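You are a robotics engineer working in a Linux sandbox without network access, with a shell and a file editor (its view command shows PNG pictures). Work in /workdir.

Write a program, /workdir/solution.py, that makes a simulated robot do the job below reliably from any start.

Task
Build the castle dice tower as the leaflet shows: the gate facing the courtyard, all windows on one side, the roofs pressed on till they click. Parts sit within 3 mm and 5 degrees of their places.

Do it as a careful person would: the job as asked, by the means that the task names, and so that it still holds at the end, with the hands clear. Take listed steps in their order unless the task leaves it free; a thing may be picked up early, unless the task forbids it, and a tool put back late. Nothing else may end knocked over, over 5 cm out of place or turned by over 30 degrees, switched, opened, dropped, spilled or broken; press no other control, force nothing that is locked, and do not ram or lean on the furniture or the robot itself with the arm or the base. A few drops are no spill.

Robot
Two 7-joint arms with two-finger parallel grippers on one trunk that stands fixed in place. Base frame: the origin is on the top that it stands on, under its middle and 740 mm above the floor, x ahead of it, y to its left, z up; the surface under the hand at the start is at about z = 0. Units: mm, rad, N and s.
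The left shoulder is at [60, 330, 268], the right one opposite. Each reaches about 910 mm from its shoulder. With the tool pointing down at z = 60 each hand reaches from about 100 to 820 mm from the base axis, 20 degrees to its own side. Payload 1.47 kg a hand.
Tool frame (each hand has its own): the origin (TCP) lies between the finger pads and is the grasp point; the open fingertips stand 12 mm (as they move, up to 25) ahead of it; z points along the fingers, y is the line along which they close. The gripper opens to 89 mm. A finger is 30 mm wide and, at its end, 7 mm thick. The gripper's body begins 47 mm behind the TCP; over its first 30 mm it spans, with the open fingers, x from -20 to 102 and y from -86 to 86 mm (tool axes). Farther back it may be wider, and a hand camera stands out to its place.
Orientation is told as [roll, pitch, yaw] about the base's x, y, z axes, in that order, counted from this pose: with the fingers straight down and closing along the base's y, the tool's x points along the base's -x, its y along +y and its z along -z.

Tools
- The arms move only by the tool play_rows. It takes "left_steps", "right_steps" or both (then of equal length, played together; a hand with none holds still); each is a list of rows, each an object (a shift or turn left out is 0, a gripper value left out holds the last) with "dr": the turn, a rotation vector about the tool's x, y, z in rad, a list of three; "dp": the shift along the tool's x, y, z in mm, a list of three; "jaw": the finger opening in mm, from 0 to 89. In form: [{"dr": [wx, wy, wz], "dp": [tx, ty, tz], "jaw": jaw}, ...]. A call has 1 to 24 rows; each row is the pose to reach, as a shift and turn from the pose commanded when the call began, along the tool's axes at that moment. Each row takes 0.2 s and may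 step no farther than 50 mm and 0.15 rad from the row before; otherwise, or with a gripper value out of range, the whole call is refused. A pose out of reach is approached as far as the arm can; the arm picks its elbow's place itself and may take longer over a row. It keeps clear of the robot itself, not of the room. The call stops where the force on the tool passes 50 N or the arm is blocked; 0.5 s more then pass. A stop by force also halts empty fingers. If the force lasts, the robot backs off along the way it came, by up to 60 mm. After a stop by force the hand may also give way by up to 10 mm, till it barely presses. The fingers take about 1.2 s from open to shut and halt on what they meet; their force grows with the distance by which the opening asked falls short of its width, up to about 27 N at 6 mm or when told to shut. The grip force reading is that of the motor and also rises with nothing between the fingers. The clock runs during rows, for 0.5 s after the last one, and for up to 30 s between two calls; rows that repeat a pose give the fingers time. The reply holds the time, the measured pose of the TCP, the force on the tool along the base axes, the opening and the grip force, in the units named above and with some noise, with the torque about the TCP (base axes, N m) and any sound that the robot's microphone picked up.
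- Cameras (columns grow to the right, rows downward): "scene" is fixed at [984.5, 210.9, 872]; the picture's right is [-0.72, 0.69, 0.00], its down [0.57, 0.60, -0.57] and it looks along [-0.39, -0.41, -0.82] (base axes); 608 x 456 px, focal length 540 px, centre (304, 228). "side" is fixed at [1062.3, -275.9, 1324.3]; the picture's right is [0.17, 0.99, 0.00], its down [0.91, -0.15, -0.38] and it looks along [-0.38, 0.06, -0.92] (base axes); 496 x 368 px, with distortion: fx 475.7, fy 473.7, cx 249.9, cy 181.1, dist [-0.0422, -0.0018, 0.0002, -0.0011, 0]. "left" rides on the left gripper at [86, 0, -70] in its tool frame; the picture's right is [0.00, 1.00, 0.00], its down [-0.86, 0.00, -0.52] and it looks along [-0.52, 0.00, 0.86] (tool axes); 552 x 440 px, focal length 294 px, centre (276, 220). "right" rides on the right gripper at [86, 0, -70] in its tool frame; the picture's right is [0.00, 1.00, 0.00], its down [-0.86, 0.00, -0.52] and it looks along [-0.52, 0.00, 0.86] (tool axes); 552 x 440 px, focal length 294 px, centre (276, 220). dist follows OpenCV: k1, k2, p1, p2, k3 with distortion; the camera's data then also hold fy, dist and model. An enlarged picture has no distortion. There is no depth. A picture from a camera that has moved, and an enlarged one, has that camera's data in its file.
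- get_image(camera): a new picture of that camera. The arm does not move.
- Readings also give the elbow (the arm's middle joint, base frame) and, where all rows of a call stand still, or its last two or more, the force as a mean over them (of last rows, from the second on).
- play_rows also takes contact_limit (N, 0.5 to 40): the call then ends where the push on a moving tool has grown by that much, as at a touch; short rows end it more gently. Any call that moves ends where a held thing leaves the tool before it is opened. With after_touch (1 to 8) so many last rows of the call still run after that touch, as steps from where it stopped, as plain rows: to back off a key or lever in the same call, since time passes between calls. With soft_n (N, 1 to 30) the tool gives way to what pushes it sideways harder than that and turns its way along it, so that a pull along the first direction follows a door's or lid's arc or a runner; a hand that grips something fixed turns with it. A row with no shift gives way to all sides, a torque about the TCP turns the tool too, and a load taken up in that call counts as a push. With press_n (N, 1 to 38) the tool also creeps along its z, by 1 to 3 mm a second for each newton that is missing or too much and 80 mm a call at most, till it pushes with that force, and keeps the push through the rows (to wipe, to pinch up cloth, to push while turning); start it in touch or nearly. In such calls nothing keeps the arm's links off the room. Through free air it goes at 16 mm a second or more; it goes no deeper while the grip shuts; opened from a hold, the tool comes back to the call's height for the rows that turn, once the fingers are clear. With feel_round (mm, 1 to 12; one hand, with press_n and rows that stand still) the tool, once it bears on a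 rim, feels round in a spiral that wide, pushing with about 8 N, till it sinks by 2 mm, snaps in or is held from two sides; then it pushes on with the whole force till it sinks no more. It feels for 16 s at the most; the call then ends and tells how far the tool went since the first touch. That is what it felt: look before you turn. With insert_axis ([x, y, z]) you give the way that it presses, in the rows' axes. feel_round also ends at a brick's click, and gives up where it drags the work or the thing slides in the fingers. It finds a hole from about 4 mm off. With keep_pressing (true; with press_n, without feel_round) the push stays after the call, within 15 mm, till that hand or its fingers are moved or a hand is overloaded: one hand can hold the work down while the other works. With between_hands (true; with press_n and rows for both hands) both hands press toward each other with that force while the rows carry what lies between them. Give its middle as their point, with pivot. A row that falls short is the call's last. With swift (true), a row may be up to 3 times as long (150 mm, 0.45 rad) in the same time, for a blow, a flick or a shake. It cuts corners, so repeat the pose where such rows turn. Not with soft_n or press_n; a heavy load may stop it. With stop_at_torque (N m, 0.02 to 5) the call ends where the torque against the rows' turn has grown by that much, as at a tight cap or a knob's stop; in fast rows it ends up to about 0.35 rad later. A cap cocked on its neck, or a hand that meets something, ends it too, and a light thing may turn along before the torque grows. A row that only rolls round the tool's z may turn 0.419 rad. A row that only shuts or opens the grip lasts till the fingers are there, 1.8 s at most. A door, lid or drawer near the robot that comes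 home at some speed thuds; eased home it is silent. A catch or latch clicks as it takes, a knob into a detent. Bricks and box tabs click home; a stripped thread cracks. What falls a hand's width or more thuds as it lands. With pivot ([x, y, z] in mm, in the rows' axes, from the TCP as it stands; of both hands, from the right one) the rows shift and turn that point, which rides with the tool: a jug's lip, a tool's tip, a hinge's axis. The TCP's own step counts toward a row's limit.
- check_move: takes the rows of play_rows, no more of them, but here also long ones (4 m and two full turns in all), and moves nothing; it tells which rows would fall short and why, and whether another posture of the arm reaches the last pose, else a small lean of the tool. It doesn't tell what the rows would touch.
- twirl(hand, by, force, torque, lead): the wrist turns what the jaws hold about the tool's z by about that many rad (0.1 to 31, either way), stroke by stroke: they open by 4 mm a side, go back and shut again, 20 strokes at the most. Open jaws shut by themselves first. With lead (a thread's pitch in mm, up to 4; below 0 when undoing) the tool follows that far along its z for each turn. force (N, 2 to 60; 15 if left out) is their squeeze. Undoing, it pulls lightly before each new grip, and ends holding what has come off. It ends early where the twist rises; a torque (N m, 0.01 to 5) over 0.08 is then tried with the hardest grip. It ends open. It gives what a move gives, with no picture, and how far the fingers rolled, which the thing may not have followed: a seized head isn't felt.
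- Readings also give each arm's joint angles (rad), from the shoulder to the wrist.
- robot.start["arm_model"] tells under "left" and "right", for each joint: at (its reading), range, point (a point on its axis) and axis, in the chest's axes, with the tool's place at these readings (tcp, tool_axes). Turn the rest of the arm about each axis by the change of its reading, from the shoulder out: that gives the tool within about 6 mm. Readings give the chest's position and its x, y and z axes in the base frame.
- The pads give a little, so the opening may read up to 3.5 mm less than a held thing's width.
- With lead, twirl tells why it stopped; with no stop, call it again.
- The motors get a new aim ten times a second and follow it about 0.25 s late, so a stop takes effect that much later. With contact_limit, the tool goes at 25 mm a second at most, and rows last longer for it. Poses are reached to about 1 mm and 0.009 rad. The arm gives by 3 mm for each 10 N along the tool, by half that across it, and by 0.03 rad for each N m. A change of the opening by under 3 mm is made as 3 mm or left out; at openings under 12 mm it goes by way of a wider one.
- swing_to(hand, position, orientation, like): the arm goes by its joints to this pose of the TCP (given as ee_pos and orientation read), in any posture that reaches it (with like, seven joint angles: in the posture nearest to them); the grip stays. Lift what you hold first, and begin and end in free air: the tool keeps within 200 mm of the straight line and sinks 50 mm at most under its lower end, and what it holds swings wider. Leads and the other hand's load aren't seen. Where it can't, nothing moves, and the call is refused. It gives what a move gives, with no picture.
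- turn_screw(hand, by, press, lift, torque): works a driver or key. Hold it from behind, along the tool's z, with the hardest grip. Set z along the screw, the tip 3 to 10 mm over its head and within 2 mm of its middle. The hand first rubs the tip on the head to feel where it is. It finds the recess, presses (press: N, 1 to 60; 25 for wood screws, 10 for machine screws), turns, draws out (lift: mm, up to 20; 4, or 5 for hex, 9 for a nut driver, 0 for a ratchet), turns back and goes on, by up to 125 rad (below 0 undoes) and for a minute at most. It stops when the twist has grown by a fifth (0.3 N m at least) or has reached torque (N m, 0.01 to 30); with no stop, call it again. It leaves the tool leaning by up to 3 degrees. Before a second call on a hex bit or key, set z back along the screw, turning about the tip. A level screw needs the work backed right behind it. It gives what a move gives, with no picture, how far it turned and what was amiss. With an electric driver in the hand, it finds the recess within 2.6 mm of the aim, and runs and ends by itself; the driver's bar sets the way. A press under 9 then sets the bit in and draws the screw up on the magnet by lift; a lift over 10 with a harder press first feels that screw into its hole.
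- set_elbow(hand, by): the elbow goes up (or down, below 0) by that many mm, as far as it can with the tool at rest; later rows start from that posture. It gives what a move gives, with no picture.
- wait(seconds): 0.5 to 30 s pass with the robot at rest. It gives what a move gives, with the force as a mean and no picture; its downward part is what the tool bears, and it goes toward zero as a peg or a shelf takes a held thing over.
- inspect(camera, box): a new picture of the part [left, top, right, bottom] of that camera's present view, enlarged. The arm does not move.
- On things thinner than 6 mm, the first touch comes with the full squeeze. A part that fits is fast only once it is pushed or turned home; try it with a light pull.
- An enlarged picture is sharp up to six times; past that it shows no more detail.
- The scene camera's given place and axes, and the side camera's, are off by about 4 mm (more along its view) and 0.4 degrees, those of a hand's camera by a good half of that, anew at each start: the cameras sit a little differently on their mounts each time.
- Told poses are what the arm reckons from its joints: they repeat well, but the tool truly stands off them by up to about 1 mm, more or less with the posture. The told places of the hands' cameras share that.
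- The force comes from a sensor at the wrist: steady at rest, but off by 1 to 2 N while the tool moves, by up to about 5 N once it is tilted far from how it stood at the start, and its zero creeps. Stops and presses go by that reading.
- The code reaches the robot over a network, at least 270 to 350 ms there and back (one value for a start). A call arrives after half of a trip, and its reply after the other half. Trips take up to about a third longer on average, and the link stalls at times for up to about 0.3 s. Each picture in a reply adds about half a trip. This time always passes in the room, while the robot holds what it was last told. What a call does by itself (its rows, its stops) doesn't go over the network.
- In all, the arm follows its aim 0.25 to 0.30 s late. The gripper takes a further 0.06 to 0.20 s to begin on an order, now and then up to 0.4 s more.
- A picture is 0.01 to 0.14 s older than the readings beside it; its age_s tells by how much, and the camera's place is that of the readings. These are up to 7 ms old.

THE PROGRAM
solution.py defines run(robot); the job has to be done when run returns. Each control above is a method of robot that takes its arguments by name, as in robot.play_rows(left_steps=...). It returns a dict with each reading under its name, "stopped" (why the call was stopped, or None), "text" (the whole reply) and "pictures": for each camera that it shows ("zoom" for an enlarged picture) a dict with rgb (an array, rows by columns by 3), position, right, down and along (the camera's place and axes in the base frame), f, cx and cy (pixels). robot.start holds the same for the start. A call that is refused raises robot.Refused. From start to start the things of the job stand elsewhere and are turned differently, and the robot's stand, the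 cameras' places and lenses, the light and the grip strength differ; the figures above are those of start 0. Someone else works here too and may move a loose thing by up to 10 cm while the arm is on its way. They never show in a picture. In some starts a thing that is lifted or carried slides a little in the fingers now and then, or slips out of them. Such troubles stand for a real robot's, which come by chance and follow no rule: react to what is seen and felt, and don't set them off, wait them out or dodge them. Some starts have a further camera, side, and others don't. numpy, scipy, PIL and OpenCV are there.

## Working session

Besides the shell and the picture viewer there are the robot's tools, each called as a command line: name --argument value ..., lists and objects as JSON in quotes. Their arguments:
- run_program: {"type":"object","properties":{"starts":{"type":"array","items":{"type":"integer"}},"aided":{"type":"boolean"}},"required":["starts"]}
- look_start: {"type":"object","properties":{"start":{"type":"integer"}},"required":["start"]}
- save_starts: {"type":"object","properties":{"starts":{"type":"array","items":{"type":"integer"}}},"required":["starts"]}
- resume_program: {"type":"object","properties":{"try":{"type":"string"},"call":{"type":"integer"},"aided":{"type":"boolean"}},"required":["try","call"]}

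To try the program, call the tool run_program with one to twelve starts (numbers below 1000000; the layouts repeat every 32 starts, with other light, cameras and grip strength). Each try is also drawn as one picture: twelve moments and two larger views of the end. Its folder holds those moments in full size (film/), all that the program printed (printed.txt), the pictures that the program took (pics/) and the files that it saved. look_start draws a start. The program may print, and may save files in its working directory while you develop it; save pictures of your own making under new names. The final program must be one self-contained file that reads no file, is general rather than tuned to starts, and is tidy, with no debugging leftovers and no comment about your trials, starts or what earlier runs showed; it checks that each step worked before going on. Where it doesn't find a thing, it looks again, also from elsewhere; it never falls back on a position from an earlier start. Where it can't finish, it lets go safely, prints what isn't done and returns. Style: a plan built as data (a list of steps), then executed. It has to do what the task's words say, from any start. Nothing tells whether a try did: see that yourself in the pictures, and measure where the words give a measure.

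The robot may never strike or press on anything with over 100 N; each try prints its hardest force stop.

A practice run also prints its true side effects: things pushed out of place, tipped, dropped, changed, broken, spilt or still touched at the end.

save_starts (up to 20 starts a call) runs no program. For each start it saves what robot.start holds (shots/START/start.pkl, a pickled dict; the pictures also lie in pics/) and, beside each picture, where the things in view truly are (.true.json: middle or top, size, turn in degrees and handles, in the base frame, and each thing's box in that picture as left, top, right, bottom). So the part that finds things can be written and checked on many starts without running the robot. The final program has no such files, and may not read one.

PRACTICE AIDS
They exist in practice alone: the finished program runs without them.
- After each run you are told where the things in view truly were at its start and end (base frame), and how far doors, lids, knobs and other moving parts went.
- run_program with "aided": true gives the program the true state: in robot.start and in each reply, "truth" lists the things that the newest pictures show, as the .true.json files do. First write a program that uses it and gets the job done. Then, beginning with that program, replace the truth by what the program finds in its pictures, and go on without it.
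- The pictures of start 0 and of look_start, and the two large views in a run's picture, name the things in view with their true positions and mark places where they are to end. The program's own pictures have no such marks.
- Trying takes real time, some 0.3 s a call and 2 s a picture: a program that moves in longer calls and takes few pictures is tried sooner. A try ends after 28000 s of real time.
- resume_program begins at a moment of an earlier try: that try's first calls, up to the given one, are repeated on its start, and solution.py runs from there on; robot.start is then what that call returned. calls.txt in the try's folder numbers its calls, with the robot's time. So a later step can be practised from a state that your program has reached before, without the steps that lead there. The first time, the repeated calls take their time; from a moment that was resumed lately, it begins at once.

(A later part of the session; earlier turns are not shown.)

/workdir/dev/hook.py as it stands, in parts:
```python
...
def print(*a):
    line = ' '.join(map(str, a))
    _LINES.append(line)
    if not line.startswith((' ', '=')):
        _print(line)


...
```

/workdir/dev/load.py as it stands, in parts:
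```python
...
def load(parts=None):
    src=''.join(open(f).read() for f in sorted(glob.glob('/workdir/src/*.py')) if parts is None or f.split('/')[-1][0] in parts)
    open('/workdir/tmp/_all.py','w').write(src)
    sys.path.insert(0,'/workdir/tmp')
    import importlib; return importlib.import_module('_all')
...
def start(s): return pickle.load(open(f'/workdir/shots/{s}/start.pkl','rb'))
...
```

```bash
cd /workdir && cat src/g_builder.py; cat dev/hook.py dev/mk.sh dev/resume.py dev/sum.py dev/sub.py
```

```text
# ------------------------------------------------------------------ building

# where to aim a round part, in turn: along and across the camera's view
ASIDES = [(0, 0), (0, 0), (1, 0), (-1, 0), (0, 1), (0, -1), (2, 0), (-2, 0), (1.3, 1.3), (-1.3, -1.3)]


@dataclass(frozen=True)
class Fitting:
    """How a part goes into or onto the one under it."""
    depth: float  # from the first touch to where it rests
    caught: float  # the depth from which it can no longer stand on the rim
    tilt: tuple = None  # degrees toward x and y with which a square part is dipped in
    force: float = 2.0


@dataclass(frozen=True)
class Step:
    action: str
    kind: str
    on: str = None
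    fitting: Fitting = None
    seats: tuple = ()  # x, y, z and heading in degrees, in the courtyard's frame


class Builder(Table):
    """Carries out the steps."""

    checked = False  # whether the castle was looked over since it was last worked on

    def work_off(self, plan):
        """Keeps at the first step that is not done, and recovers from mishaps."""
        mishaps = Counter()
        for _ in range(80):
            step = next((step for step in plan if self.left_of(step)), None)
            if step is None or mishaps[step] > 7:
                return
            self.checked = False
            if not self.attempt(getattr(self, step.action), step):
                mishaps[step] += 1
                for arm in self.arms:
                    self.attempt(self.let_go, arm)
                if self.built() and not any(arm.load for arm in self.arms):
                    self.attempt(self.check)

    def attempt(self, action, *arguments):
        try:
            action(*arguments)
        except (Trouble, self.robot.Refused) as trouble:
            print(f"{action.__name__}: {trouble}")
            return False
        return True

    def left_of(self, step):
        """What a step still has to do: the empty seats, the roofs that have not clicked, or the last look."""
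        if step.action == "check":
            return not self.checked
        if step.action == "press":
            return [thing for thing in self.all(step.kind) if not thing.clicked]
        taken = [thing.seat for thing in self.all(step.kind) if thing.seat is not None]
        seats = [frame(seat[:3], seat[3] * DEG) for seat in step.seats]
        return [seat for seat in seats if all(apart(seat, other) > 1 for other in taken)]

    def let_go(self, arm):
        """Sets down what the hand still holds, where it came from unless that is a tight holder, and lifts it."""
        if arm.load:
            arm.glide(shifted(arm.tool, HOVER * UP))
            places = self.free_places(arm.load) if arm.load.shape.holder else []
            costs = grip_costs(arm, [arm.grip], places + [arm.origin], self.solids(arm.load), letting_go=True)[0]
            costs[-1] = 100
            self.set_down(arm, (places + [arm.origin])[np.argmin(costs + 0.005 * np.arange(len(costs)))])
        self.lift_off(arm)

    def lift_off(self, arm):
        """Raises an empty hand if it is near anything."""
        if clearance(carried(arm.tool[None], hand_balls(round(arm.opening))), self.solids())[0] < 14:
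            arm.glide(shifted(arm.tool, HOVER * UP))

    # ---- taking and putting down

    def fetch(self, step):
        """Builds one part in, or sets it down in a way that lets it be built in."""
        loose = [thing for thing in self.all(step.kind) if thing.seat is None]
        self.seek([self.courtyard] + ([thing for thing in loose if thing.known] or loose)[:1])
        thing = max((thing for thing in loose if thing.known), key=lambda thing: round(lean(thing.pose)))
        seats = [seat @ turn for seat in self.left_of(step) for turn in equal_turns(thing.shape)]
        for _ in range(4):
            way, relay = self.choose(thing, [self.courtyard.pose @ seat for seat in seats])
            if self.approach(thing, way):
                break
        else:
            raise Trouble(f"the {thing.kind} shows differently from each side")
        self.take(thing, way)
        if relay is None:
            self.build_in(way.arm, step, seats[way.goal])
        else:
            self.set_down(way.arm, relay)

    def choose(self, thing, goals):
        """The transfer to begin with and, unless it leads to one of the goals, where it sets the part down."""
        plan = partial(best_transfer, self.arms, thing.shape, thing.pose, solids=self.solids(thing))
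        sides_unknown = thing.shape.ramp is not None and lean(thing.pose) > 0.2
        way = None if sides_unknown else plan(goals)
        if way:
            return way, None
        places = [place for place in self.free_places(thing) if not sides_unknown or lean(place) < 0.2]
        way = places and plan(places, onward=goals)
        if not way:
            places = [place for place in self.free_places(thing) if lean(place) < lean(thing.pose) - 0.5]
            way = places and plan(places)
        if not way:
            thing.known = False
            raise Trouble(f"no grip brings the {thing.kind} to its place")
        return way, places[way.goal]

    def approach(self, thing, way):
        """Brings the hand over the part and looks again; tells whether the transfer still suits."""
        arm, planned = way.arm, way.source
        if arm.opening > way.grip.opening + 3:
            arm.jaw(way.grip.opening)
        self.travel(arm, shifted(planned @ way.grip.hold, HOVER * UP))
        self.sight(arm, thing)
        way.source = min(thing.pose @ np.array(equal_turns(thing.shape)), key=partial(angle_between, planned))
        cost = posture_costs(arm, (way.source @ way.grip.hold)[None], way.grip.opening, self.solids(thing), least=0.3)
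        return thing.shape.farthest(way.source, planned) < 6 and np.isfinite(cost[0])

    def take(self, thing, way):
        arm, grip = way.arm, way.grip
        tool, point = way.source @ grip.hold, (0, 0, fingertip(grip.width))
        arm.glide(shifted(tool, (HOVER - 15) * UP), point=point, jaw=grip.opening)
        if abs(arm.opening - grip.opening) > 2:
            arm.jaw(grip.opening)
        arm.glide(tool, pace=4, point=point, contact_limit=5)
        reached = norm(arm.tool[:3, 3] - tool[:3, 3]) < 2.5
        if reached:
            arm.jaw(0)
        if not reached or abs(arm.opening - grip.width) > 1.8:
            arm.jaw(grip.opening)
            arm.glide(shifted(arm.tool, HOVER * UP))
            thing.known = False
            raise Trouble(f"the fingers did not get hold of the {thing.kind}")
        hold = inv(inv(arm.tool) @ way.source)
        centring = (inv(grip.hold) - inv(hold))[1, 3]
        arm.grip = replace(grip, hold=hold @ frame((0, -centring, 0)))
        arm.load, arm.origin = thing, way.source
        arm.glide(shifted(arm.tool, HOVER * UP))

    def release(self, arm):
        width, arm.load = arm.grip.width, None
        arm.jaw(width + 2 * RELEASE)
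        arm.glide(shifted(arm.tool, HOVER * UP))

    def set_down(self, arm, place):
        thing = arm.load
        self.travel(arm, shifted(place, HOVER * UP) @ arm.grip.hold)
        self.measure_load(arm, arm.look(thing.shape.surroundings(thing.pose, 15)))
        if arm.aim(shifted(place, 15 * UP), within=0.5 if thing.shape.holder else 2):
            arm.carry(shifted(place, -5 * UP), pace=1, force=2)
        self.release(arm)
        thing.pose = place

    # ---- building in

    def measure_load(self, arm, view):
        """Measures how the part sits in the fingers; that it has slid is believed only on good evidence."""
        shape, pose = arm.load.shape, arm.load.pose
        others, about = self.occluders(arm, arm.load), arm.tool @ frame((0, 0, fingertip(arm.grip.width) - 8))
        near = partial(best_start, view, shape, others=others, about=about)
        depth, twist = 0.1 if shape.turns or arm.grip.felt else 0.5, 0.012 + 2 * shape.sway
        start = near(pose, (3, 0, 0, 0, 0.02, 0))
        best = fit(view, shape, pose, (1.5, 0.3, depth, 0.004, 0.02, twist), others, about, start)
        for pitch in np.linspace(-0.32, 0.32, 9) if best.quality < 0.8 else ():
            start = near(about @ frame(pitch=pitch) @ inv(about) @ pose, (7, 0, 9, 0, 0.04, 0))
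            start = near(start, (2, 0, 2, 0, 0.04, 0))
            slid = fit(view, shape, pose, (5, 0.3, 8, 0.004, 0.3, twist), others, about, start)
            slid.quality -= 0.1 + 0.008 * shape.farthest(pose, slid.pose)
            best = max(best, slid, key=lambda result: result.quality)
        if best.quality > 0.38:
            arm.holds_at(best.pose)

    def feel_load(self, arm, mouth, fitting):
        """Takes a touch on the rim as a measure of how far from the camera the part is held."""
        pose = arm.load.pose
        height = apply(pose, arm.load.shape.corners)[:, 2].min() - mouth[2, 3]
        error = height - np.clip(height, -np.inf if fitting.tilt else -1.2, 0.3)
        ray = pose[:3, 3] - (arm.tool @ arm.mount)[:3, 3]
        if 0 < abs(error) < 8 and abs(ray[2]) > 0.35 * norm(ray):
            arm.holds_at(shifted(pose, -ray * error / ray[2]))
            arm.grip = replace(arm.grip, felt=True)

    def follow(self, arm, view, host):
        """Refits a built part that should be about where it was; tells whether it is."""
        others = self.occluders(arm, host)
        start = best_start(view, host.shape, host.pose, (5, 5, 0, 0, 0, 0.05), others)
        result = fit(view, host.shape, host.pose, (5, 5, 0.3, 1e-5, 1e-5, 0.1), others, start=start)
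        if result.quality > DOUBTFUL:
            self.relocate(host, result.pose)
        return result.quality > DOUBTFUL

    def target(self, host, seat, fitting):
        """The seat's pose now. A square part takes its heading from its host, any other from the courtyard."""
        pose = host.pose @ inv(host.seat) @ seat
        return pose if fitting.tilt else frame(pose[:3, 3], heading(self.courtyard.pose @ seat))

    def mouth_seen(self, arm, host, seat, fitting):
        """Looks at the held part and its host together; gives the pose in which it would just touch."""
        thing = arm.load
        for _ in range(3):
            mouth = shifted(self.target(host, seat, fitting), fitting.depth * UP)
            view = arm.look(np.r_[thing.shape.surroundings(thing.pose, 6), Shape.circle(*mouth[:3, 3], 40)])
            self.measure_load(arm, view)
            if self.follow(arm, view, host):
                return shifted(self.target(host, seat, fitting), fitting.depth * UP)
            arm.glide(shifted(arm.tool, 30 * UP))
            self.courtyard.known = False
            self.seek([self.courtyard])
            self.travel(arm, shifted(self.target(host, seat, fitting), HOVER * UP) @ arm.grip.hold)
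        raise Trouble(f"the {host.kind} does not show under the {thing.kind}")

    def build_in(self, arm, step, seat):
        thing, fitting = arm.load, step.fitting
        host = min(self.all(step.on), key=lambda host: apart(host.seat, seat))
        self.travel(arm, shifted(self.target(host, seat, fitting), HOVER * UP) @ arm.grip.hold)
        for attempt in range(4 if fitting.tilt else len(ASIDES)):
            if fitting.tilt or not attempt:
                mouth = self.mouth_seen(arm, host, seat, fitting)
            if not fitting.tilt:
                arm.carry(shifted(mouth, 8 * UP))
                mouth = self.mouth_seen(arm, host, seat, fitting)
            if (self.dip_in if fitting.tilt else self.drop_in)(arm, mouth, fitting, attempt):
                break
            self.feel_load(arm, mouth, fitting)
            arm.glide(shifted(arm.tool, (45 if fitting.tilt else 8) * UP), pace=8)
        else:
            raise Trouble(f"the {thing.kind} does not go into its place")
        self.release(arm)
        self.confirm(arm, thing, host, seat, fitting)

    def dip_in(self, arm, mouth, fitting, attempt):
        """Dips a square part's low corner into the socket, slides it till it drops in and sets it upright."""
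        side = (-1) ** (len(self.built()) + attempt)
        along, across = side * DEG * np.array(fitting.tilt)
        start = mouth @ frame((-1.5 * side, -1.5 * side, 0), pitch=along, roll=-across)
        if not (arm.carry(shifted(start, 20 * UP)) and arm.aim(shifted(start, 7 * UP), within=0.7)):
            return False
        arm.carry(shifted(start, -8 * UP), pace=1, force=fitting.force)
        for slides in range(5):
            if mouth[2, 3] - arm.load.pose[2, 3] > fitting.caught:
                break
            if slides == 4 or arm.load.pose[2, 3] > mouth[2, 3] + 3.5:
                return False
            shift = np.round((inv(arm.tool) @ mouth)[:3, :3] @ (side, side, 0))
            arm.bear_down([{"dp": [0, 0, 0]}] + [{"dp": shift.tolist()}] * 5, 3)
        turn = to_vector(inv(arm.tool) @ mouth @ arm.grip.hold)[3:]
        arm.bear_down([{"dr": (turn * min(1, k / 6)).tolist()} for k in range(1, 11)], 4,
                      pivot=inv(arm.grip.hold)[:3, 3].tolist())
        return mouth[2, 3] - arm.load.pose[2, 3] > 3

    def drop_in(self, arm, mouth, fitting, attempt):
        """Lowers a round part straight onto its peg or into its hole; later attempts aim a little aside."""
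        away = heading(arm.tool @ arm.mount @ frame(pitch=-np.pi / 2))
        aside = apply(frame(yaw=away), (*ASIDES[attempt], 0))
        if not arm.aim(shifted(mouth, aside + 4 * UP)):
            return False
        arm.carry(shifted(mouth, aside - (fitting.depth + 4) * UP), pace=1, force=fitting.force)
        return mouth[2, 3] - arm.load.pose[2, 3] > fitting.caught

    def confirm(self, arm, thing, host, seat, fitting):
        """Looks whether the part sits in its seat, and counts it as built in if so."""
        thing.pose = self.target(host, seat, fitting)
        view = arm.look(thing.shape.surroundings(thing.pose, 22))
        self.follow(arm, view, host)
        target, others = self.target(host, seat, fitting), self.occluders(arm, thing)
        start = best_start(view, thing.shape, target, (3, 3, 0, *[1.5 * thing.shape.sway] * 2, 0.1 * bool(thing.shape.turns)), others)
        result = fit(view, thing.shape, target, (3, 3, 0.3, *[0.004 + thing.shape.sway] * 2, 0.1), others, start=start)
        shift, turn = np.split(to_vector(inv(target) @ result.pose), 2)
        thing.pose, thing.known = result.pose, result.quality > DOUBTFUL
        if not thing.known or norm(shift) > 2.8 or abs(turn[2]) * bool(thing.shape.turns) > 4 * DEG:
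            raise Trouble(f"the {thing.kind} does not sit right")
        thing.seat, thing.pose = seat, frame((*result.pose[:2, 3], target[2, 3]), heading(result.pose))

    def press(self, step):
        """Presses one roof home with the shut fingers, harder each time, till it clicks."""
        roof = self.left_of(step)[0]
        tip = apply(roof.pose, roof.shape.corners[:, 2].max() * UP)
        tools = np.array([frame(tip, yaw, tilt) @ DOWN @ frame((0, 0, -fingertip(0)))
                          for yaw, tilt in product(np.arange(0, 360, 15) * DEG, (0, -0.2, 0.2))])
        costs = np.array([posture_costs(arm, tools, 0, self.solids(*self.all(step.kind))) + arm.resting
                          + [0.3 * angle_between(arm.tool, tool) + 10 * lean(tool @ DOWN) for tool in tools]
                          for arm in self.arms])
        if not np.isfinite(costs.min()):
            raise Trouble("no hand reaches the roof's tip")
        which, how = np.unravel_index(costs.argmin(), costs.shape)
        arm, tool = self.arms[which], tools[how]
        if arm.opening > 2:
            arm.jaw(0)
        self.travel(arm, shifted(tool, 25 * UP))
        clicks = arm.clicks
        for force in (20, 28, 36):
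            arm.glide(shifted(tool, 4 * UP))
            if not arm.glide(shifted(tool, -8 * UP), pace=1, contact_limit=3)["stopped"]:
                break
            arm.bear_down([{}] * 6, force)
            arm.glide(shifted(arm.tool, 15 * UP))
            roof.clicked = arm.clicks > clicks
            if roof.clicked:
                break
        if not roof.clicked:
            raise Trouble("the roof did not click")

    def check(self, step=None):
        """Looks the castle over; a part that has left its seat counts as loose again."""
        self.seek([self.courtyard])
        arm = self.hover_over(self.courtyard.middle)
        if arm is None:
            raise Trouble("no hand gets above the castle")
        view = arm.look(np.concatenate([apply(part.pose, part.shape.corners) for part in [self.courtyard] + self.built()]))
        if not self.follow(arm, view, self.courtyard):
            self.courtyard.known = False
            raise Trouble("the courtyard is not where it was")
        for part in sorted(self.built(), key=lambda part: -part.seat[2, 3]):
            if self.is_gone(arm, view, part):
                print(f"check: a {part.kind} has left its seat")
                part.seat, part.known, part.clicked = None, False, False
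        self.checked = True


# ------------------------------------------------------------------ the leaflet's plan

FLOOR = COURT_TOP - SOCKET_DEPTH
STOREY = Fitting(SOCKET_DEPTH, caught=1.8, tilt=(2, 2))
POLE = Fitting(14, caught=4)

PLAN = [
    Step("fetch", "pillar", "courtyard", Fitting(SOCKET_DEPTH, caught=2.5, tilt=(4, 4)),
         ((PILLAR_X, -SIDE_Y, FLOOR, 0), (PILLAR_X, SIDE_Y, FLOOR, 0))),
    Step("fetch", "short rampart", "courtyard", Fitting(SOCKET_DEPTH, caught=2.6, tilt=(2, 4)),
         ((PILLAR_X, 0, FLOOR, 90),)),
    Step("fetch", "long rampart", "courtyard", Fitting(SOCKET_DEPTH, caught=2.8, tilt=(1.5, 4)),
         ((RAMPART_X, -SIDE_Y, FLOOR, 0), (RAMPART_X, SIDE_Y, FLOOR, 0))),
    Step("fetch", "gatehouse", "courtyard", STOREY, ((TOWER_X, 0, FLOOR, 0),)),
    Step("fetch", "beige storey", "gatehouse", STOREY, ((TOWER_X, 0, 62, 0),)),
    Step("fetch", "purple storey", "beige storey", STOREY, ((TOWER_X, 0, 104, 0),)),
    Step("fetch", "crown", "purple storey", STOREY, ((TOWER_X, 0, 146, 0),)),
    Step("fetch", "roof", "crown", Fitting(4.8, caught=3, force=6),
         tuple((TOWER_X + x, y, 181.2, 0) for x, y in product((-PEG_XY, PEG_XY), repeat=2))),
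    Step("press", "roof"),
    Step("fetch", "red pennant", "pillar", POLE, ((PILLAR_X, -SIDE_Y, 38, 0),)),
    Step("fetch", "yellow pennant", "pillar", POLE, ((PILLAR_X, SIDE_Y, 38, 0),)),
    Step("check", "castle"),
]

KIT = {  # what lies where, the larger things first
    "courtyard": ["courtyard"],
    "orange tray": ["orange tray", "purple storey", "beige storey", "gatehouse", "crown"],
    "white tray": ["white tray", *2 * ["long rampart"], "short rampart", *4 * ["roof"], *2 * ["pillar"],
                   "red pennant", "yellow pennant"],
}


def run(robot):
    builder = Builder(robot, [Thing(kind, home) for home, kinds in KIT.items() for kind in kinds])
    if builder.attempt(builder.survey):
        builder.work_off(PLAN)
    builder.attempt(builder.park)
    undone = [f"{step.action} {step.kind}" for step in PLAN if builder.left_of(step)]
    print("Not done: " + ", ".join(undone) if undone else "The castle is built.")


# ---- development log
import pickle as _pickle, time as _time, sys as _sys, traceback as _tb
np.set_printoptions(precision=2, suppress=True, linewidth=250)
_LOG, _STATE, _LINES, _print = [], {}, [], print


def print(*a):
    line = ' '.join(map(str, a))
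    _LINES.append(line)
    if not line.startswith((' ', '=')):
        _print(line)


class _Proxy:
    def __init__(self, robot):
        self._r, self.start, self.Refused, self.n = robot, robot.start, robot.Refused, _STATE.get('n', 0)

    def __getattr__(self, name):
        def call(**kw):
            self.n += 1
            try:
                r = getattr(self._r, name)(**kw)
            except self.Refused as e:
                self.n -= 1
                print(f'    #{self.n} REFUSED {name} {e}')
                raise
            side = kw.get('hand') or ('left' if 'left_steps' in kw else 'right' if 'right_steps' in kw else None)
            if side:
                rows = kw.get(side + '_steps', [{}])
                opt = {k: np.round(v, 2).tolist() for k, v in kw.items() if k in ('contact_limit', 'press_n', 'insert_axis', 'soft_n')}
                heard = [l for l in r['text'].split('\n') if l.startswith('heard')]
                who = [f.f_code.co_name for f, _ in _tb.walk_stack(_sys._getframe(1))]
                who = [w for w in who if w not in ('play', 'glide', 'carry', 'w', 'swing', 'bear_down', 'call')][:2]
                print(f"    #{self.n} t{r['t']:.0f} {side[0]} {name[:5]} {'<'.join(who)} n{len(rows)} {opt or ''} p{np.array(r[side + '_ee_pos'])} "
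                      f"F{np.array(r[side + '_wrist_force'])} o{r[side + '_opening']} {heard or ''} {(r['stopped'] or '')[:90]}")
            return r
        return call


def _wrap(owner, name, after=None, before=None):
    f = getattr(owner, name) if not isinstance(owner, dict) else owner[name]

    def w(*a, **k):
        b = before(*a, **k) if before else None
        t = _time.process_time()
        r = f(*a, **k)
        if after:
            after(r, b, _time.process_time() - t, *a, **k)
        return r
    w.__name__ = name
    owner.__setitem__(name, w) if isinstance(owner, dict) else setattr(owner, name, w)


def _v(pose):
    return f"{pose[:3, 3]} h{heading(pose) / DEG:.1f} l{lean(pose) / DEG:.1f}"


def _d(a, b):
    v = to_vector(inv(a) @ b)
    return f"d{v[:3]} r{v[3:] / DEG}"


def _name(shape):
    return next((k for k, s in SHAPES.items() if s is shape), '?')


def _looked(view, b, dt, arm, points=None):
    table = _STATE['table']
    who = [f.f_code.co_name for f, _ in _tb.walk_stack(_sys._getframe(1)) if f.f_code.co_name not in ('w', 'close_up')][0]
    view.entry = dict(n=table.robot.n, who=who, side=arm.side, pose=view.pose, f=view.f, cx=view.centre[0] + .5, cy=view.centre[1] + .5,
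                      png=cv2.imencode('.png', view.rgb)[1], mat=view.mat, tool=arm.tool, opening=arm.opening, fits=[],
                      things=[(t.kind, t.pose, t.seat, t is arm.load) for t in table.known()], leaflet=table.leaflet[1])
    _LOG.append(view.entry)
    print(f'    #{table.robot.n} look {len(_LOG) - 1} {who}')


def _fitted(r, b, dt, view, shape, pose, *a, **k):
    who = [f.f_code.co_name for f, _ in _tb.walk_stack(_sys._getframe(1)) if f.f_code.co_name not in ('w', 'close_up')][0]
    if who == 'measure_load' and a[0][0] > 4:
        _STATE.setdefault('wide', []).append(r)
        if len(_STATE['wide']) < 9:
            return
        r = max(_STATE['wide'], key=lambda x: x.quality + (x is r) * -(0.1 + 0.008 * shape.farthest(pose, r.pose)))
        _STATE['wide'] = []
        print(f'      wide q{r.quality:.2f} {_d(pose, r.pose)}')
    elif who not in ('lock_on', 'search', 'calibrate') and hasattr(view, 'entry'):
        view.entry['fits'].append((who, _name(shape), pose, r.pose, r.quality))
        print(f'      {who} {_name(shape)} q{r.quality:.2f} {_d(pose, r.pose)}')


def _sighted(r, b, dt, table, thing, pose, view, others):
    view.entry['fits'].append(('note', thing.kind, pose, thing.pose, 1))
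    print(f'      seen {thing.kind} {_v(thing.pose)}')


def _chosen(r, b, dt, table, thing, goals):
    way, relay = r
    goal = goals[way.goal] if relay is None else relay
    print(f"== {thing.kind} {'RELAY' * (relay is not None)} {way.arm.side} c{way.cost:.1f} tilt {lean(way.source @ way.grip.hold @ DOWN) / DEG:.0f}>"
          f"{lean(goal @ way.grip.hold @ DOWN) / DEG:.0f} w{way.grip.width} from {_v(thing.pose)} to {_v(goal)} ({dt:.0f}s)")


def _played(r, b, dt, arm, rows, **options):
    if arm.load and 'mouth' in _STATE:
        print(f"         rel {_d(_STATE['mouth'], arm.load.pose)}")


def _enter(table, arm, mouth, fitting, attempt):
    _STATE['mouth'] = mouth


def _leave(r, b, dt, table, arm, mouth, fitting, attempt):
    del _STATE['mouth']
    print(f"   in {arm.load.kind} attempt {attempt} {r} {_d(mouth, arm.load.pose)}")


def _snapshot(table, step=None):
    holder = lambda shape: next((k for k, s in SHAPES.items() if s.holder is shape), None)
    lens = lambda v: dict(f=v.f, cx=v.centre[0] + .5, cy=v.centre[1] + .5, size=v.size, mat=v.mat)
    _SNAPS[table.robot.n] = dict(n=table.robot.n, things=[dict(vars(t)) for t in table.things], arm_model=table.robot.start['arm_model'],
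                                 fixtures=[(holder(s), p) for s, p in table.fixtures[1:]], leaflet=(LEAFLETS.index(table.leaflet[0]), table.leaflet[1]),
                                 arms=[(a.mount, lens(a.lens)) for a in table.arms])
    print(f'   snapshot {table.robot.n}')


def _restore(table, snap):
    for t, d in zip(table.things, snap['things']):
        vars(t).update(d)
    table.fixtures[1:] = [(SHAPES[k].holder, p) for k, p in snap['fixtures']]
    table.leaflet = LEAFLETS[snap['leaflet'][0]], snap['leaflet'][1]
    for a, (mount, lens) in zip(table.arms, snap['arms']):
        a.mount, a.lens.mat, a.settled = mount, lens['mat'], False


_SNAPS = {}
for _n in ('fetch', 'press'):
    _wrap(Builder, _n, None, _snapshot)
_wrap(Arm, 'holds_at', None, lambda arm, pose: print(f'      holds {_d(arm.load.pose, pose)} in tool {(inv(arm.tool) @ pose)[:3, 3]}'))
_wrap(Arm, 'look', _looked)
_wrap(Arm, 'play', _played)
_wrap(globals(), 'fit', _fitted)
_wrap(globals(), 'lock_on', _fitted)
_wrap(Table, 'note_sighting', _sighted)
_wrap(Table, 'candidates', lambda r, b, dt, table, view, thing, others: print(
    f'      search {thing.kind} {dt:.0f}s', *[f'{x.quality:.2f}@{x.pose[0, 3]:.0f},{x.pose[1, 3]:.0f}' + 'L' * int(lean(x.pose) > .2) for x in r[:6]]))
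_wrap(Table, '__init__', lambda r, b, dt, table, *a: _STATE.update(table=table))
_wrap(Table, 'survey', lambda r, b, dt, table: print('   leaflet', LEAFLETS.index(table.leaflet[0]), _v(table.leaflet[1])))
_wrap(Builder, 'choose', _chosen)
_wrap(Builder, 'dip_in', _leave, _enter)
_wrap(Builder, 'drop_in', _leave, _enter)
_run = run


def run(robot):
    snap = globals().get('_RESUME')
    if snap:
        _STATE['n'] = snap['n']
    proxy = _Proxy(robot)
    if snap:
        pictures = {side: dict(lens, rgb=np.zeros((*lens['size'][::-1], 3), 'u1'), position=np.zeros(3), right=(1, 0, 0), down=(0, 1, 0), along=(0, 0, 1))
                    for side, (_, lens) in zip(('left', 'right'), snap['arms'])}
        proxy.start = dict(robot.start, arm_model=snap['arm_model'], pictures=pictures)
        if 'left_ee_pos' not in proxy.start:
            proxy.start = dict(proxy.wait(seconds=0.5), arm_model=snap['arm_model'], pictures=pictures)
        Table.survey = lambda table: _restore(table, snap)
    try:
        _run(proxy)
    finally:
        _pickle.dump(_SNAPS, open('snaps.pkl', 'wb'))
        _pickle.dump(_LOG, open('log.pkl', 'wb'))
        open('dev.txt', 'w').write('\n'.join(_LINES) + '\n')
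#!/bin/bash
cd /workdir; if [ "$1" = final ]; then cat src/*.py > solution.py; else cat src/*.py dev/hook.py $1 > solution.py; fi
python -c "import solution" && python -m pyflakes solution.py 2>/dev/null | head
"""resume.py RUN n [extra.py]: builds solution.py that starts from the snapshot at call n"""
import sys,pickle,subprocess
snap=pickle.load(open(f'/workdir/runs/{sys.argv[1]}/snaps.pkl','rb'))[int(sys.argv[2])]
open('/workdir/tmp/resume_extra.py','w').write(f'\n_RESUME = _pickle.loads({pickle.dumps(snap)!r})\n'+(open(sys.argv[3]).read() if len(sys.argv)>3 else ''))
subprocess.run(['/workdir/dev/mk.sh','tmp/resume_extra.py'])
"""compact summary of a run: one line a part"""
import sys,re
for run in sys.argv[1:]:
    print('#####',run); cur=''
    last=''
    for l in open(f'/workdir/runs/{run}/dev.txt'):
        l=l.rstrip(); t=l.split()
        if not t: continue
        m=re.match(r'\s+#(\d+) t(\d+)',l)
        if m: last=f'#{m[1]}'
        if l.startswith('=='):
            print(cur); cur=last+' '+re.sub(r' w[\d.]+ from.*','',l[3:]).replace('  ',' ').replace('tilt ','')+':'
        elif not l.startswith(' '): cur+=f' !!{last} '+l
        elif m and 'heard' in l: cur+=' ['+re.search(r"heard: ([^']*)",l)[1]+']'
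        elif t[0].startswith('#') and t[1]=='look': cur+=f' L{t[2]}' if t[3] in('sight','overview') else ''
        elif t[0] in('sight','follow','confirm','measure_load'):
            q=re.search(r'q(\d\.\d+)',l)[1]; d=[float(x) for x in re.search(r'd\[(.*?)\]',l)[1].split()]; n=sum(x*x for x in d)**.5
            cur+=' '+t[0][0]+q.lstrip('0')+(f'({n:.1f})' if n>2 else '')
        elif t[0]=='in': cur+=' <'+('ok' if 'True' in l else 'MISS')+' '+re.search(r'd\[(.*?)\]',l)[1].split()[2]+'>'
        elif 'REFUSED' in l: cur+=' R'
    print(cur,last)
def sub(p,*pairs):
    p='/workdir/src/'+p; s=open(p).read()
    for a,b in zip(pairs[::2],pairs[1::2]):
        assert s.count(a)==1,(p,a,s.count(a)); s=s.replace(a,b)
    open(p,'w').write(s)
```

```bash
cd /workdir && ls runs | tail -20; for r in runs/017_*; do echo $r $(grep -c REFUSED $r/dev.txt); done; grep -h REFUSED runs/017_*/dev.txt | sed 's/#[0-9]*//' | sort | uniq -c | sort -rn | head; ls runs/017_start33; head -c 1500 runs/017_start33/calls.txt; grep -n -B6 -A6 REFUSED runs/017_start63/dev.txt | cut -c1-200 | head -80
```

```text
012_start1
012_start10
012_start14
012_start25
012_start3
012_start9
013_start0
013_start26
014_start0
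014_start26
015_start0
016_start0
017_start33
017_start34
017_start36
017_start39
017_start46
017_start49
017_start57
017_start63
runs/017_start33 95
runs/017_start34 58
runs/017_start36 0
runs/017_start39 93
runs/017_start46 107
runs/017_start49 0
runs/017_start57 0
runs/017_start63 40
    393      REFUSED swing_to it found no way there; nothing moved
calls.txt
dev.txt
film
film.png
log.pkl
pics
printed.txt
snaps.pkl
solution.py
1 1.5 s play_rows
2 4.8 s swing_to
3 8.0 s swing_to
4 8.3 s get_image
5 17.0 s swing_to
6 18.4 s wait
7 18.7 s inspect
8 20.1 s get_image
9 22.7 s swing_to
10 24.1 s wait
11 24.4 s inspect
12 37.0 s swing_to
13 39.5 s swing_to
14 40.8 s wait
15 41.2 s inspect
16 44.9 s inspect
17 50.5 s inspect
18 53.0 s inspect
19 54.2 s inspect
20 54.7 s inspect
21 56.1 s inspect
22 65.9 s inspect
23 69.1 s inspect
24 73.0 s inspect
25 77.7 s inspect
26 82.5 s swing_to
27 83.8 s wait
28 84.1 s inspect
29 85.8 s inspect
30 91.2 s swing_to
31 93.1 s swing_to
32 94.4 s wait
33 94.7 s inspect
34 97.1 s inspect
35 101.0 s swing_to
36 104.1 s swing_to
37 105.4 s wait
38 105.7 s inspect
39 110.4 s play_rows
40 112.7 s swing_to
41 115.8 s swing_to
42 117.2 s wait
43 117.5 s inspect
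44 120.7 s play_rows
45 124.0 s play_rows
46 125.5 s play_rows
47 127.2 s play_rows
48 129.7 s swing_to
49 131.1 s wait
50 131.4 s inspect
51 135.7 s play_rows
52 137.6 s play_rows
53 140.2 s play_rows
54 142.4 s play_rows
55 144.5 s play_rows
56 146.6 s play_rows
57 149.4 s play_rows
58 151.7 s play_rows
59 153.4 s play_rows
60 154.8 s wait
61 155.1 s inspect
62 157.2 s swing_to
63 158.6 s wait
64 158.9 s inspect
65 162.2 s play_rows
66 165.5 s play_rows
67 167.0 s play_rows
68 168.8 s play_rows
69 170.6 s swing_to
70 171.9 s wait
71 172.2 s inspect
72 175.0 s play_rows
73 176.8 s play_rows
74 179.9 s play_rows
75 181.9 s play_rows
76 184.9 s play_rows
77 186.8 s play_rows
78 188.5 s play_rows
79 189.8 s wait
80 190.1 s393-      sight roof q0.94 d[-0.93 -3.3  -0.87] r[-6.02 -0.18 -3.02]
394-      seen roof [485.1   90.16  18.14] h126.7 l116.6
395-    #228 t494 r play_ take<fetch n3  p[496.4  74.4  72.6] F[-0.3  1.1 -0.9] o33.1  
396-    #229 t498 r play_ take<fetch n13 {'contact_limit': 5} p[497.4  74.1  32.8] F[-0.6  0.9  1.7] o33.1  
397-    #230 t499 r play_ jaw<take n1  p[498.   73.7  33.2] F[-0.4 -0.4  2.5] o20.5  
398-    #231 t501 r play_ take<fetch n4  p[496.9  73.5  87.1] F[-0.6  1.  -0.9] o20.5  
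399:    #231 REFUSED swing_to it found no way there; nothing moved
400-    #232 t503 r play_ move<travel n3  p[497.   73.8 117.7] F[-0.3  1.2 -1.1] o20.5  
401:    #232 REFUSED swing_to it found no way there; nothing moved
402:    #232 REFUSED swing_to it found no way there; nothing moved
403-    #233 t505 r play_ move<travel n3  p[496.8  73.5 146.2] F[-0.7  1.  -1. ] o20.5  
404:    #233 REFUSED swing_to it found no way there; nothing moved
405-    #234 t508 r play_ move<travel n4  p[497.2  72.8 187.7] F[-0.6  1.4 -0.8] o20.5  
406:    #234 REFUSED swing_to it found no way there; nothing moved
407-    #235 t514 r swing move<travel n1  p[ 551.9 -303.   279.4] F[-1.4  0.7 -0.4] o20.5  
408-    #236 t515 r play_ move<travel n3  p[ 552.2 -302.3  249. ] F[-1.4  1.  -0.4] o20.5  
409-    #238 look 41 mouth_seen
410-      measure_load roof q0.88 d[ 0.11 -0.31 -0.21] r[-2.02  0.02  0.71]
411-      holds d[ 0.11 -0.31 -0.21] r[-2.02  0.02  0.71] in tool [ 2.4  -0.31 25.85]
412-      follow crown q0.77 d[ 0.81 -0.79  0.75] r[-0.   -0.    0.15]
--
433-      sight roof q0.93 d[-0.07  2.66 -0.26] r[ 6.02 -0.18  3.03]
434-      seen roof [605.04 140.96  16.82] h80.2 l116.6
435-    #252 t548 l play_ take<fetch n3  p[601.8 122.1  71.5] F[ 0.3 -0.1 -1.4] o32.7  
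436-    #253 t551 l play_ take<fetch n13 {'contact_limit': 5} p[600.9 121.5  31.4] F[0.  1.  0.8] o33.1  
437-    #254 t553 l play_ jaw<take n1  p[599.9 120.5  31.7] F[-2.7  0.2  3. ] o20.5  
438-    #255 t555 l play_ take<fetch n4  p[600.7 121.   85.8] F[ 0.5  0.  -1.7] o20.5  
439:    #255 REFUSED swing_to it found no way there; nothing moved
440:    #255 REFUSED swing_to it found no way there; nothing moved
441-    #256 t557 l play_ move<travel n3  p[600.  121.5 115.9] F[ 0.5  0.  -1.8] o20.5  
442:    #256 REFUSED swing_to it found no way there; nothing moved
443:    #256 REFUSED swing_to it found no way there; nothing moved
444-    #257 t559 l play_ move<travel n3  p[600.9 121.  146.1] F[ 0.4  0.1 -1.7] o20.5  
445:    #257 REFUSED swing_to it found no way there; nothing moved
446-    #258 t561 l play_ move<travel n4  p[600.4 121.1 186.2] F[ 0.5  0.1 -1.8] o20.5  
447:    #258 REFUSED swing_to it found no way there; nothing moved
448:    #258 REFUSED swing_to it found no way there; nothing moved
449-    #259 t564 l play_ move<travel n4  p[601.1 120.7 236.1] F[ 0.5  0.2 -1.6] o20.5  
450:    #259 REFUSED swing_to it found no way there; nothing moved
451:    #259 REFUSED swing_to it found no way there; nothing moved
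452:    #259 REFUSED swing_to it found no way there; nothing moved
453:    #259 REFUSED swing_to it found no way there; nothing moved
454-    #260 t568 l swing move<travel n1  p[636.1  -4.1 331.8] F[ 0.3  1.1 -2.6] o20.5  
455-    #261 t572 l swing move<travel n1  p[ 535.5 -232.5  250.1] F[ 0.1  1.7 -2.9] o20.5  
456-    #263 look 45 mouth_seen
457-      measure_load roof q0.87 d[-0.45 -0.12  0.08] r[-0.08  0.03 -0.02]
458-      holds d[-0.45 -0.12  0.08] r[-0.08  0.03 -0.02] in tool [ 2.01  0.12 26.06]
459-      follow crown q0.52 d[ 0.76  3.31 -0.43] r[0.   0.   0.33]
460-    #264 t577 l play_ build_in<fetch n11 {'contact_limit': 4.0} p[ 530.8 -232.1  208.1] F[ 0.   1.7 -2.9] o20.5  
461-    #266 look 46 mouth_seen
462-      measure_load roof q0.86 d[ 0.02 -0.02 -0.01] r[-0.08  0.03 -0.03]
463-      holds d[ 0.02 -0.02 -0.01] r[-0.08  0.03 -0.03] in tool [ 2.03  0.13 26.05]
464-      follow crown q0.35 d[-1.31 -3.54 -0.34] r[ 0.   -0.   -0.21]
465-    #267 t581 l play_ mouth_seen<build_in n3  p[ 530.9 -231.7  237.8] F[ 0.1  1.6 -2.8] o20.5  
466:    #267 REFUSED swing_to it found no way there; nothing moved
467:    #267 REFUSED swing_to it found no way there; nothing moved
468-    #268 t584 l play_ move<travel n3  p[ 530.8 -232.   268.3] F[ 0.1  1.7 -2.8] o20.5  
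469:    #268 REFUSED swing_to it found no way there; nothing moved
470:    #268 REFUSED swing_to it found no way there; nothing moved
471-    #269 t586 l play_ move<travel n3  p[ 530.6 -232.1  297.9] F[-0.1  1.7 -2.8] o20.5  
472:    #269 REFUSED swing_to it found no way there; nothing moved
473:    #269 REFUSED swing_to it found no way there; nothing moved
474-    #270 t588 l play_ move<travel n4  p[ 530.4 -231.4  338.1] F[ 0.   1.7 -2.9] o20.5  
475:    #270 REFUSED swing_to it found no way there; nothing moved
476:    #270 REFUSED swing_to it found no way there; nothing moved
477-    #271 t591 l play_ move<travel n4  p[ 530.5 -231.5  388. ] F[-0.1  1.8 -2.8] o20.5  
478:    #271 REFUSED swing_to it found no way there; nothing moved
479:    #271 REFUSED swing_to it found no way there; nothing moved
480:    #271 REFUSED swing_to it found no way there; nothing moved
481:    #271 REFUSED swing_to it found no way there; nothing moved
482-    #272 t595 l swing move<travel n1  p[ 514.4 -135.   366.9] F[ 0.   1.3 -1.5] o20.5  
483-    #273 t597 l swing move<travel n1  p[ 508.5 -132.1  277.3] F[ 0.   1.4 -1.6] o20.5  
484-    #275 look 47 overview
485-      is_gone roof q0.84 d[-1.66 -1.1  -0.13] r[ 0.  0. -0.]
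486-      search courtyard 1s 0.66@568,-194 0.57@560,-158 0.43@560,-158 0.38@602,-266 0.38@609,-315 0.31@584,-211
487-      seen courtyard [ 568.03 -194.4    -0.55] h102.0 l0.0
488:    #275 REFUSED swing_to it found no way there; nothing moved
489:    #275 REFUSED swing_to it found no way there; nothing moved
490-    #276 t602 l play_ move<travel n3  p[ 508.1 -132.9  307.2] F[ 0.2  1.1 -1.4] o20.5  
491:    #276 REFUSED swing_to it found no way there; nothing moved
```

```bash
cd /workdir && cat dev/load.py; cat tmp/p2.py; cat dev/show.py; python -c "
import pickle
s=pickle.load(open('shots/0/start.pkl','rb'))
print(s['arm_model'])
print(s['text'][:3000])
"
```

```text
import glob,pickle,json,sys,time
G={}
def load(parts=None):
    src=''.join(open(f).read() for f in sorted(glob.glob('/workdir/src/*.py')) if parts is None or f.split('/')[-1][0] in parts)
    open('/workdir/tmp/_all.py','w').write(src)
    sys.path.insert(0,'/workdir/tmp')
    import importlib; return importlib.import_module('_all')
def truth(s):
    T=[]
    for f in glob.glob(f'/workdir/shots/{s%32}/pics/*.true.json'):
        for t in json.load(open(f))['things']:
            if not any(u['name']==t['name'] and u['centre']==t['centre'] for u in T): T.append(t)
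    return T
def start(s): return pickle.load(open(f'/workdir/shots/{s}/start.pkl','rb'))
def draw(view,items,im=None,gamma=.8):
    import cv2,numpy as np
    if im is None: im=(255*(view.rgb[...,::-1]/255.)**gamma).astype('u1').copy()
    for it in items:
        shape,pose=it[:2]; others=it[2] if len(it)>2 else ()
        _,px,_=view.edge_points(shape,pose,others)
        for u in px: cv2.circle(im,tuple(np.round(u*16).astype(int)),13,(0,255,0) if len(it)<4 else it[3],-1,cv2.LINE_AA,4)
    return im
def sheet(ims,n,out,size=None):
    import cv2,numpy as np
    size=size or ims[0].shape[1::-1]
    ims=[cv2.resize(i,size,interpolation=cv2.INTER_AREA) for i in ims]
    while len(ims)%n: ims.append(ims[0]*0)
    cv2.imwrite(out,np.vstack([np.hstack(ims[i:i+n]) for i in range(0,len(ims),n)]))
import sys; sys.path.insert(0,'dev')
from load import *; from views import *
M=load('abcde'); globals().update({k:v for k,v in vars(M).items() if not k.startswith('__')})
np.set_printoptions(precision=2,suppress=True,linewidth=200)
L=pickle.load(open('tmp/leaf.pkl','rb'))
class R: pass
PL=[('pillar',[(81,-36,8,0),(81,36,8,0)]),('short rampart',[(81,0,8,90)]),('long rampart',[(19,-36,8,0),(19,36,8,0)]),('gatehouse',[(-64,0,8,0)]),('beige storey',[(-64,0,62,0)]),('purple storey',[(-64,0,104,0)]),('crown',[(-64,0,146,0)]),
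 ('roof',[(-64+a,b,181.2,0) for a in(-22,22) for b in (-22,22)]),('red pennant',[(81,-36,40,0)]),('yellow pennant',[(81,36,40,0)])]
for s in map(int,sys.argv[1:]):
    r=R(); r.start=start(s); rd=dict(r.start); arms=[Arm(r,h,rd) for h in('left','right')]
    T=truth(s); th=[]
    for t in T:
        k=kind_of(t); p=true_pose(M,t)
        if t['tilt']>20: p=SHAPES[k].stood(p,4)
        th.append([k,p,False])
    court=[t for t in th if t[0]=='courtyard'][0][1]
    fx=[(stand_shape(),np.eye(4)),(SHAPES['leaflet'],L[s][0]) if s!=25 else (SHAPES['tipped leaflet'],frame((334,-117,0),44*DEG))]
    fx+=[(SHAPES[k].holder,p) for k,p,_ in th if SHAPES[k].holder]
    fl=Shape(); fl.block(100,900,-900,900,0,3.5); fx.append((fl,np.eye(4)))
    out=[]
    for kind,seats in PL:
        seats=[frame(x[:3],x[3]*DEG) for x in seats]; sh=SHAPES[kind]
        while seats:
            loose=[t for t in th if t[0]==kind and not t[2]]
            if not loose: out.append(kind+' unseen'); break
            t=max(loose,key=lambda t:lean(t[1])); turns=equal_turns(sh)
            goals=[court@a@b for a in seats for b in turns]
            t0=time.time(); w=best_transfer(arms,sh,t[1],goals,[(SHAPES[k],p) for k,p,_ in th if p is not t[1]]+fx); dt=time.time()-t0
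            g=w.goal if w else 0
            nm=kind[:5]+('L' if lean(t[1])>1 else '')
            if not w: out.append(f'{nm} NONE({dt:.0f}s)')
            elif w.cost>1 or dt>3: out.append(f"{nm} {w.arm.side[0]} c{w.cost:.1f} t{lean(w.source@w.grip.hold@DOWN)/DEG:.0f}>{lean(goals[g]@w.grip.hold@DOWN)/DEG:.0f} ({dt:.0f}s)")
            t[1]=goals[g]; t[2]=True; seats.pop(g//len(turns))
    print(s,' | '.join(out),flush=True)
"""show.py run i j k ... : overlays of logged looks"""
import sys; sys.path.insert(0,'/workdir/dev')
from load import *; from views import *
M=load('abcd')
L=pickle.load(open(f'/workdir/runs/{sys.argv[1]}/log.pkl','rb')); ims=[]
raw='raw' in sys.argv
for i in [int(a) for a in sys.argv[2:] if a!='raw']:
    e=L[i]; v=view_of(M,e); items=[]
    for who,k,p0,p1,q in e['fits']:
        if k not in M.SHAPES or raw: continue
        oth=[(M.SHAPES[kk],p) for kk,p,_,_ in e['things'] if not (kk==k and M.apart(p,p0)<15)]+[(M.fingers_shape(round(e['opening'])),e['tool'])]
        items.append((M.SHAPES[k],p1,oth,(0,255,0) if q>.62 else (0,0,255)))
    im=draw(v,items); cv2.putText(im,f"{i} {e['who']} "+' '.join(f'{f[4]:.2f}' for f in e['fits'][:6]),(4,16),0,.5,(255,255,0),1); ims.append(im)
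sheet(ims,3 if len(ims)!=4 else 2,'/workdir/tmp/a.png')
{'left': {'at': [0.6929, -0.22934, -0.02635, 2.08375, -0.00646, 1.28631, -2.47296], 'range': [[-3.05433, 3.05433], [-2.02458, 2.05949], [-3.05433, 3.05433], [-0.05236, 3.15905], [-3.05433, 3.05433], [-1.65806, 3.10669], [-3.05433, 3.05433]], 'point': [[60.0, 330.0, 0.0], [60.0, 330.0, 0.0], [8.7, 372.5, 285.4], [49.0, 341.0, 297.3], [324.2, 124.0, 275.8], [324.2, 124.0, 275.8], [383.9, 76.8, 178.9]], 'axis': [[0.0, 0.0, -1.0], [0.6387, 0.7694, 0.0], [0.1749, -0.1452, -0.9738], [0.6188, 0.7856, -0.006], [-0.7531, 0.5954, 0.2799], [0.6202, 0.7844, 0.0002], [-0.0008, 0.0003, 1.0]], 'slides': [False, False, False, False, False, False, False], 'tcp': [384.0, 76.8, 29.1], 'tool_axes': [[-1.0, 0.0003, -0.0008], [0.0003, 1.0, -0.0003], [0.0008, -0.0003, -1.0]]}, 'right': {'at': [1.06919, -0.56304, -0.42656, 2.21151, -0.2241, 1.45526, -2.41222], 'range': [[-3.05433, 3.05433], [-2.02458, 2.05949], [-3.05433, 3.05433], [-0.05236, 3.15905], [-3.05433, 3.05433], [-1.65806, 3.10669], [-3.05433, 3.05433]], 'point': [[60.0, -330.0, 0.0], [60.0, -330.0, 0.0], [-15.2, -467.1, 247.8], [23.3, -442.1, 273.3], [295.1, -222.6, 308.6], [295.1, -222.6, 308.6], [351.7, -172.1, 211.6]], 'axis': [[0.0, 0.0, 1.0], [-0.8768, 0.4809, 0.0], [-0.2567, -0.468, 0.8456], [-0.6299, 0.7446, 0.2209], [0.7411, 0.6613, -0.116], [-0.6658, 0.7461, 0.0002], [-0.0006, -0.0003, -1.0]], 'slides': [False, False, False, False, False, False, False], 'tcp': [351.6, -172.1, 61.8], 'tool_axes': [[-1.0, 0.0007, 0.0006], [0.0007, 1.0, -0.0003], [-0.0006, -0.0003, -1.0]]}}
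t: 0.0
left_ee_pos: [384.0, 76.6, 297.1]
left_orientation: [0.0, 0.0, 0.0]
left_wrist_force: [0.0, 0.0, 0.0]
left_moment: [0.0, 0.0, 0.0]
left_opening: 88.9
left_gripper_force: 0.1
left_joint angles: [0.693, -0.229, -0.026, 2.084, -0.007, 1.286, -2.473]
left_elbow: [49.0, 341.0, 565.1]
right_ee_pos: [351.5, -172.2, 329.8]
right_orientation: [0.0, 0.0, -0.002]
right_wrist_force: [0.0, 0.0, 0.0]
right_moment: [0.0, 0.0, 0.0]
right_opening: 88.9
right_gripper_force: 0.1
right_joint angles: [1.07, -0.564, -0.426, 2.211, -0.223, 1.456, -2.412]
right_elbow: [23.2, -442.0, 541.0]
chest position: [0.0, 0.1, 268.1]
chest axes: [[1.0, -0.0004, 0.0], [0.0004, 1.0, 0.0], [0.0, 0.0, 1.0]]
```

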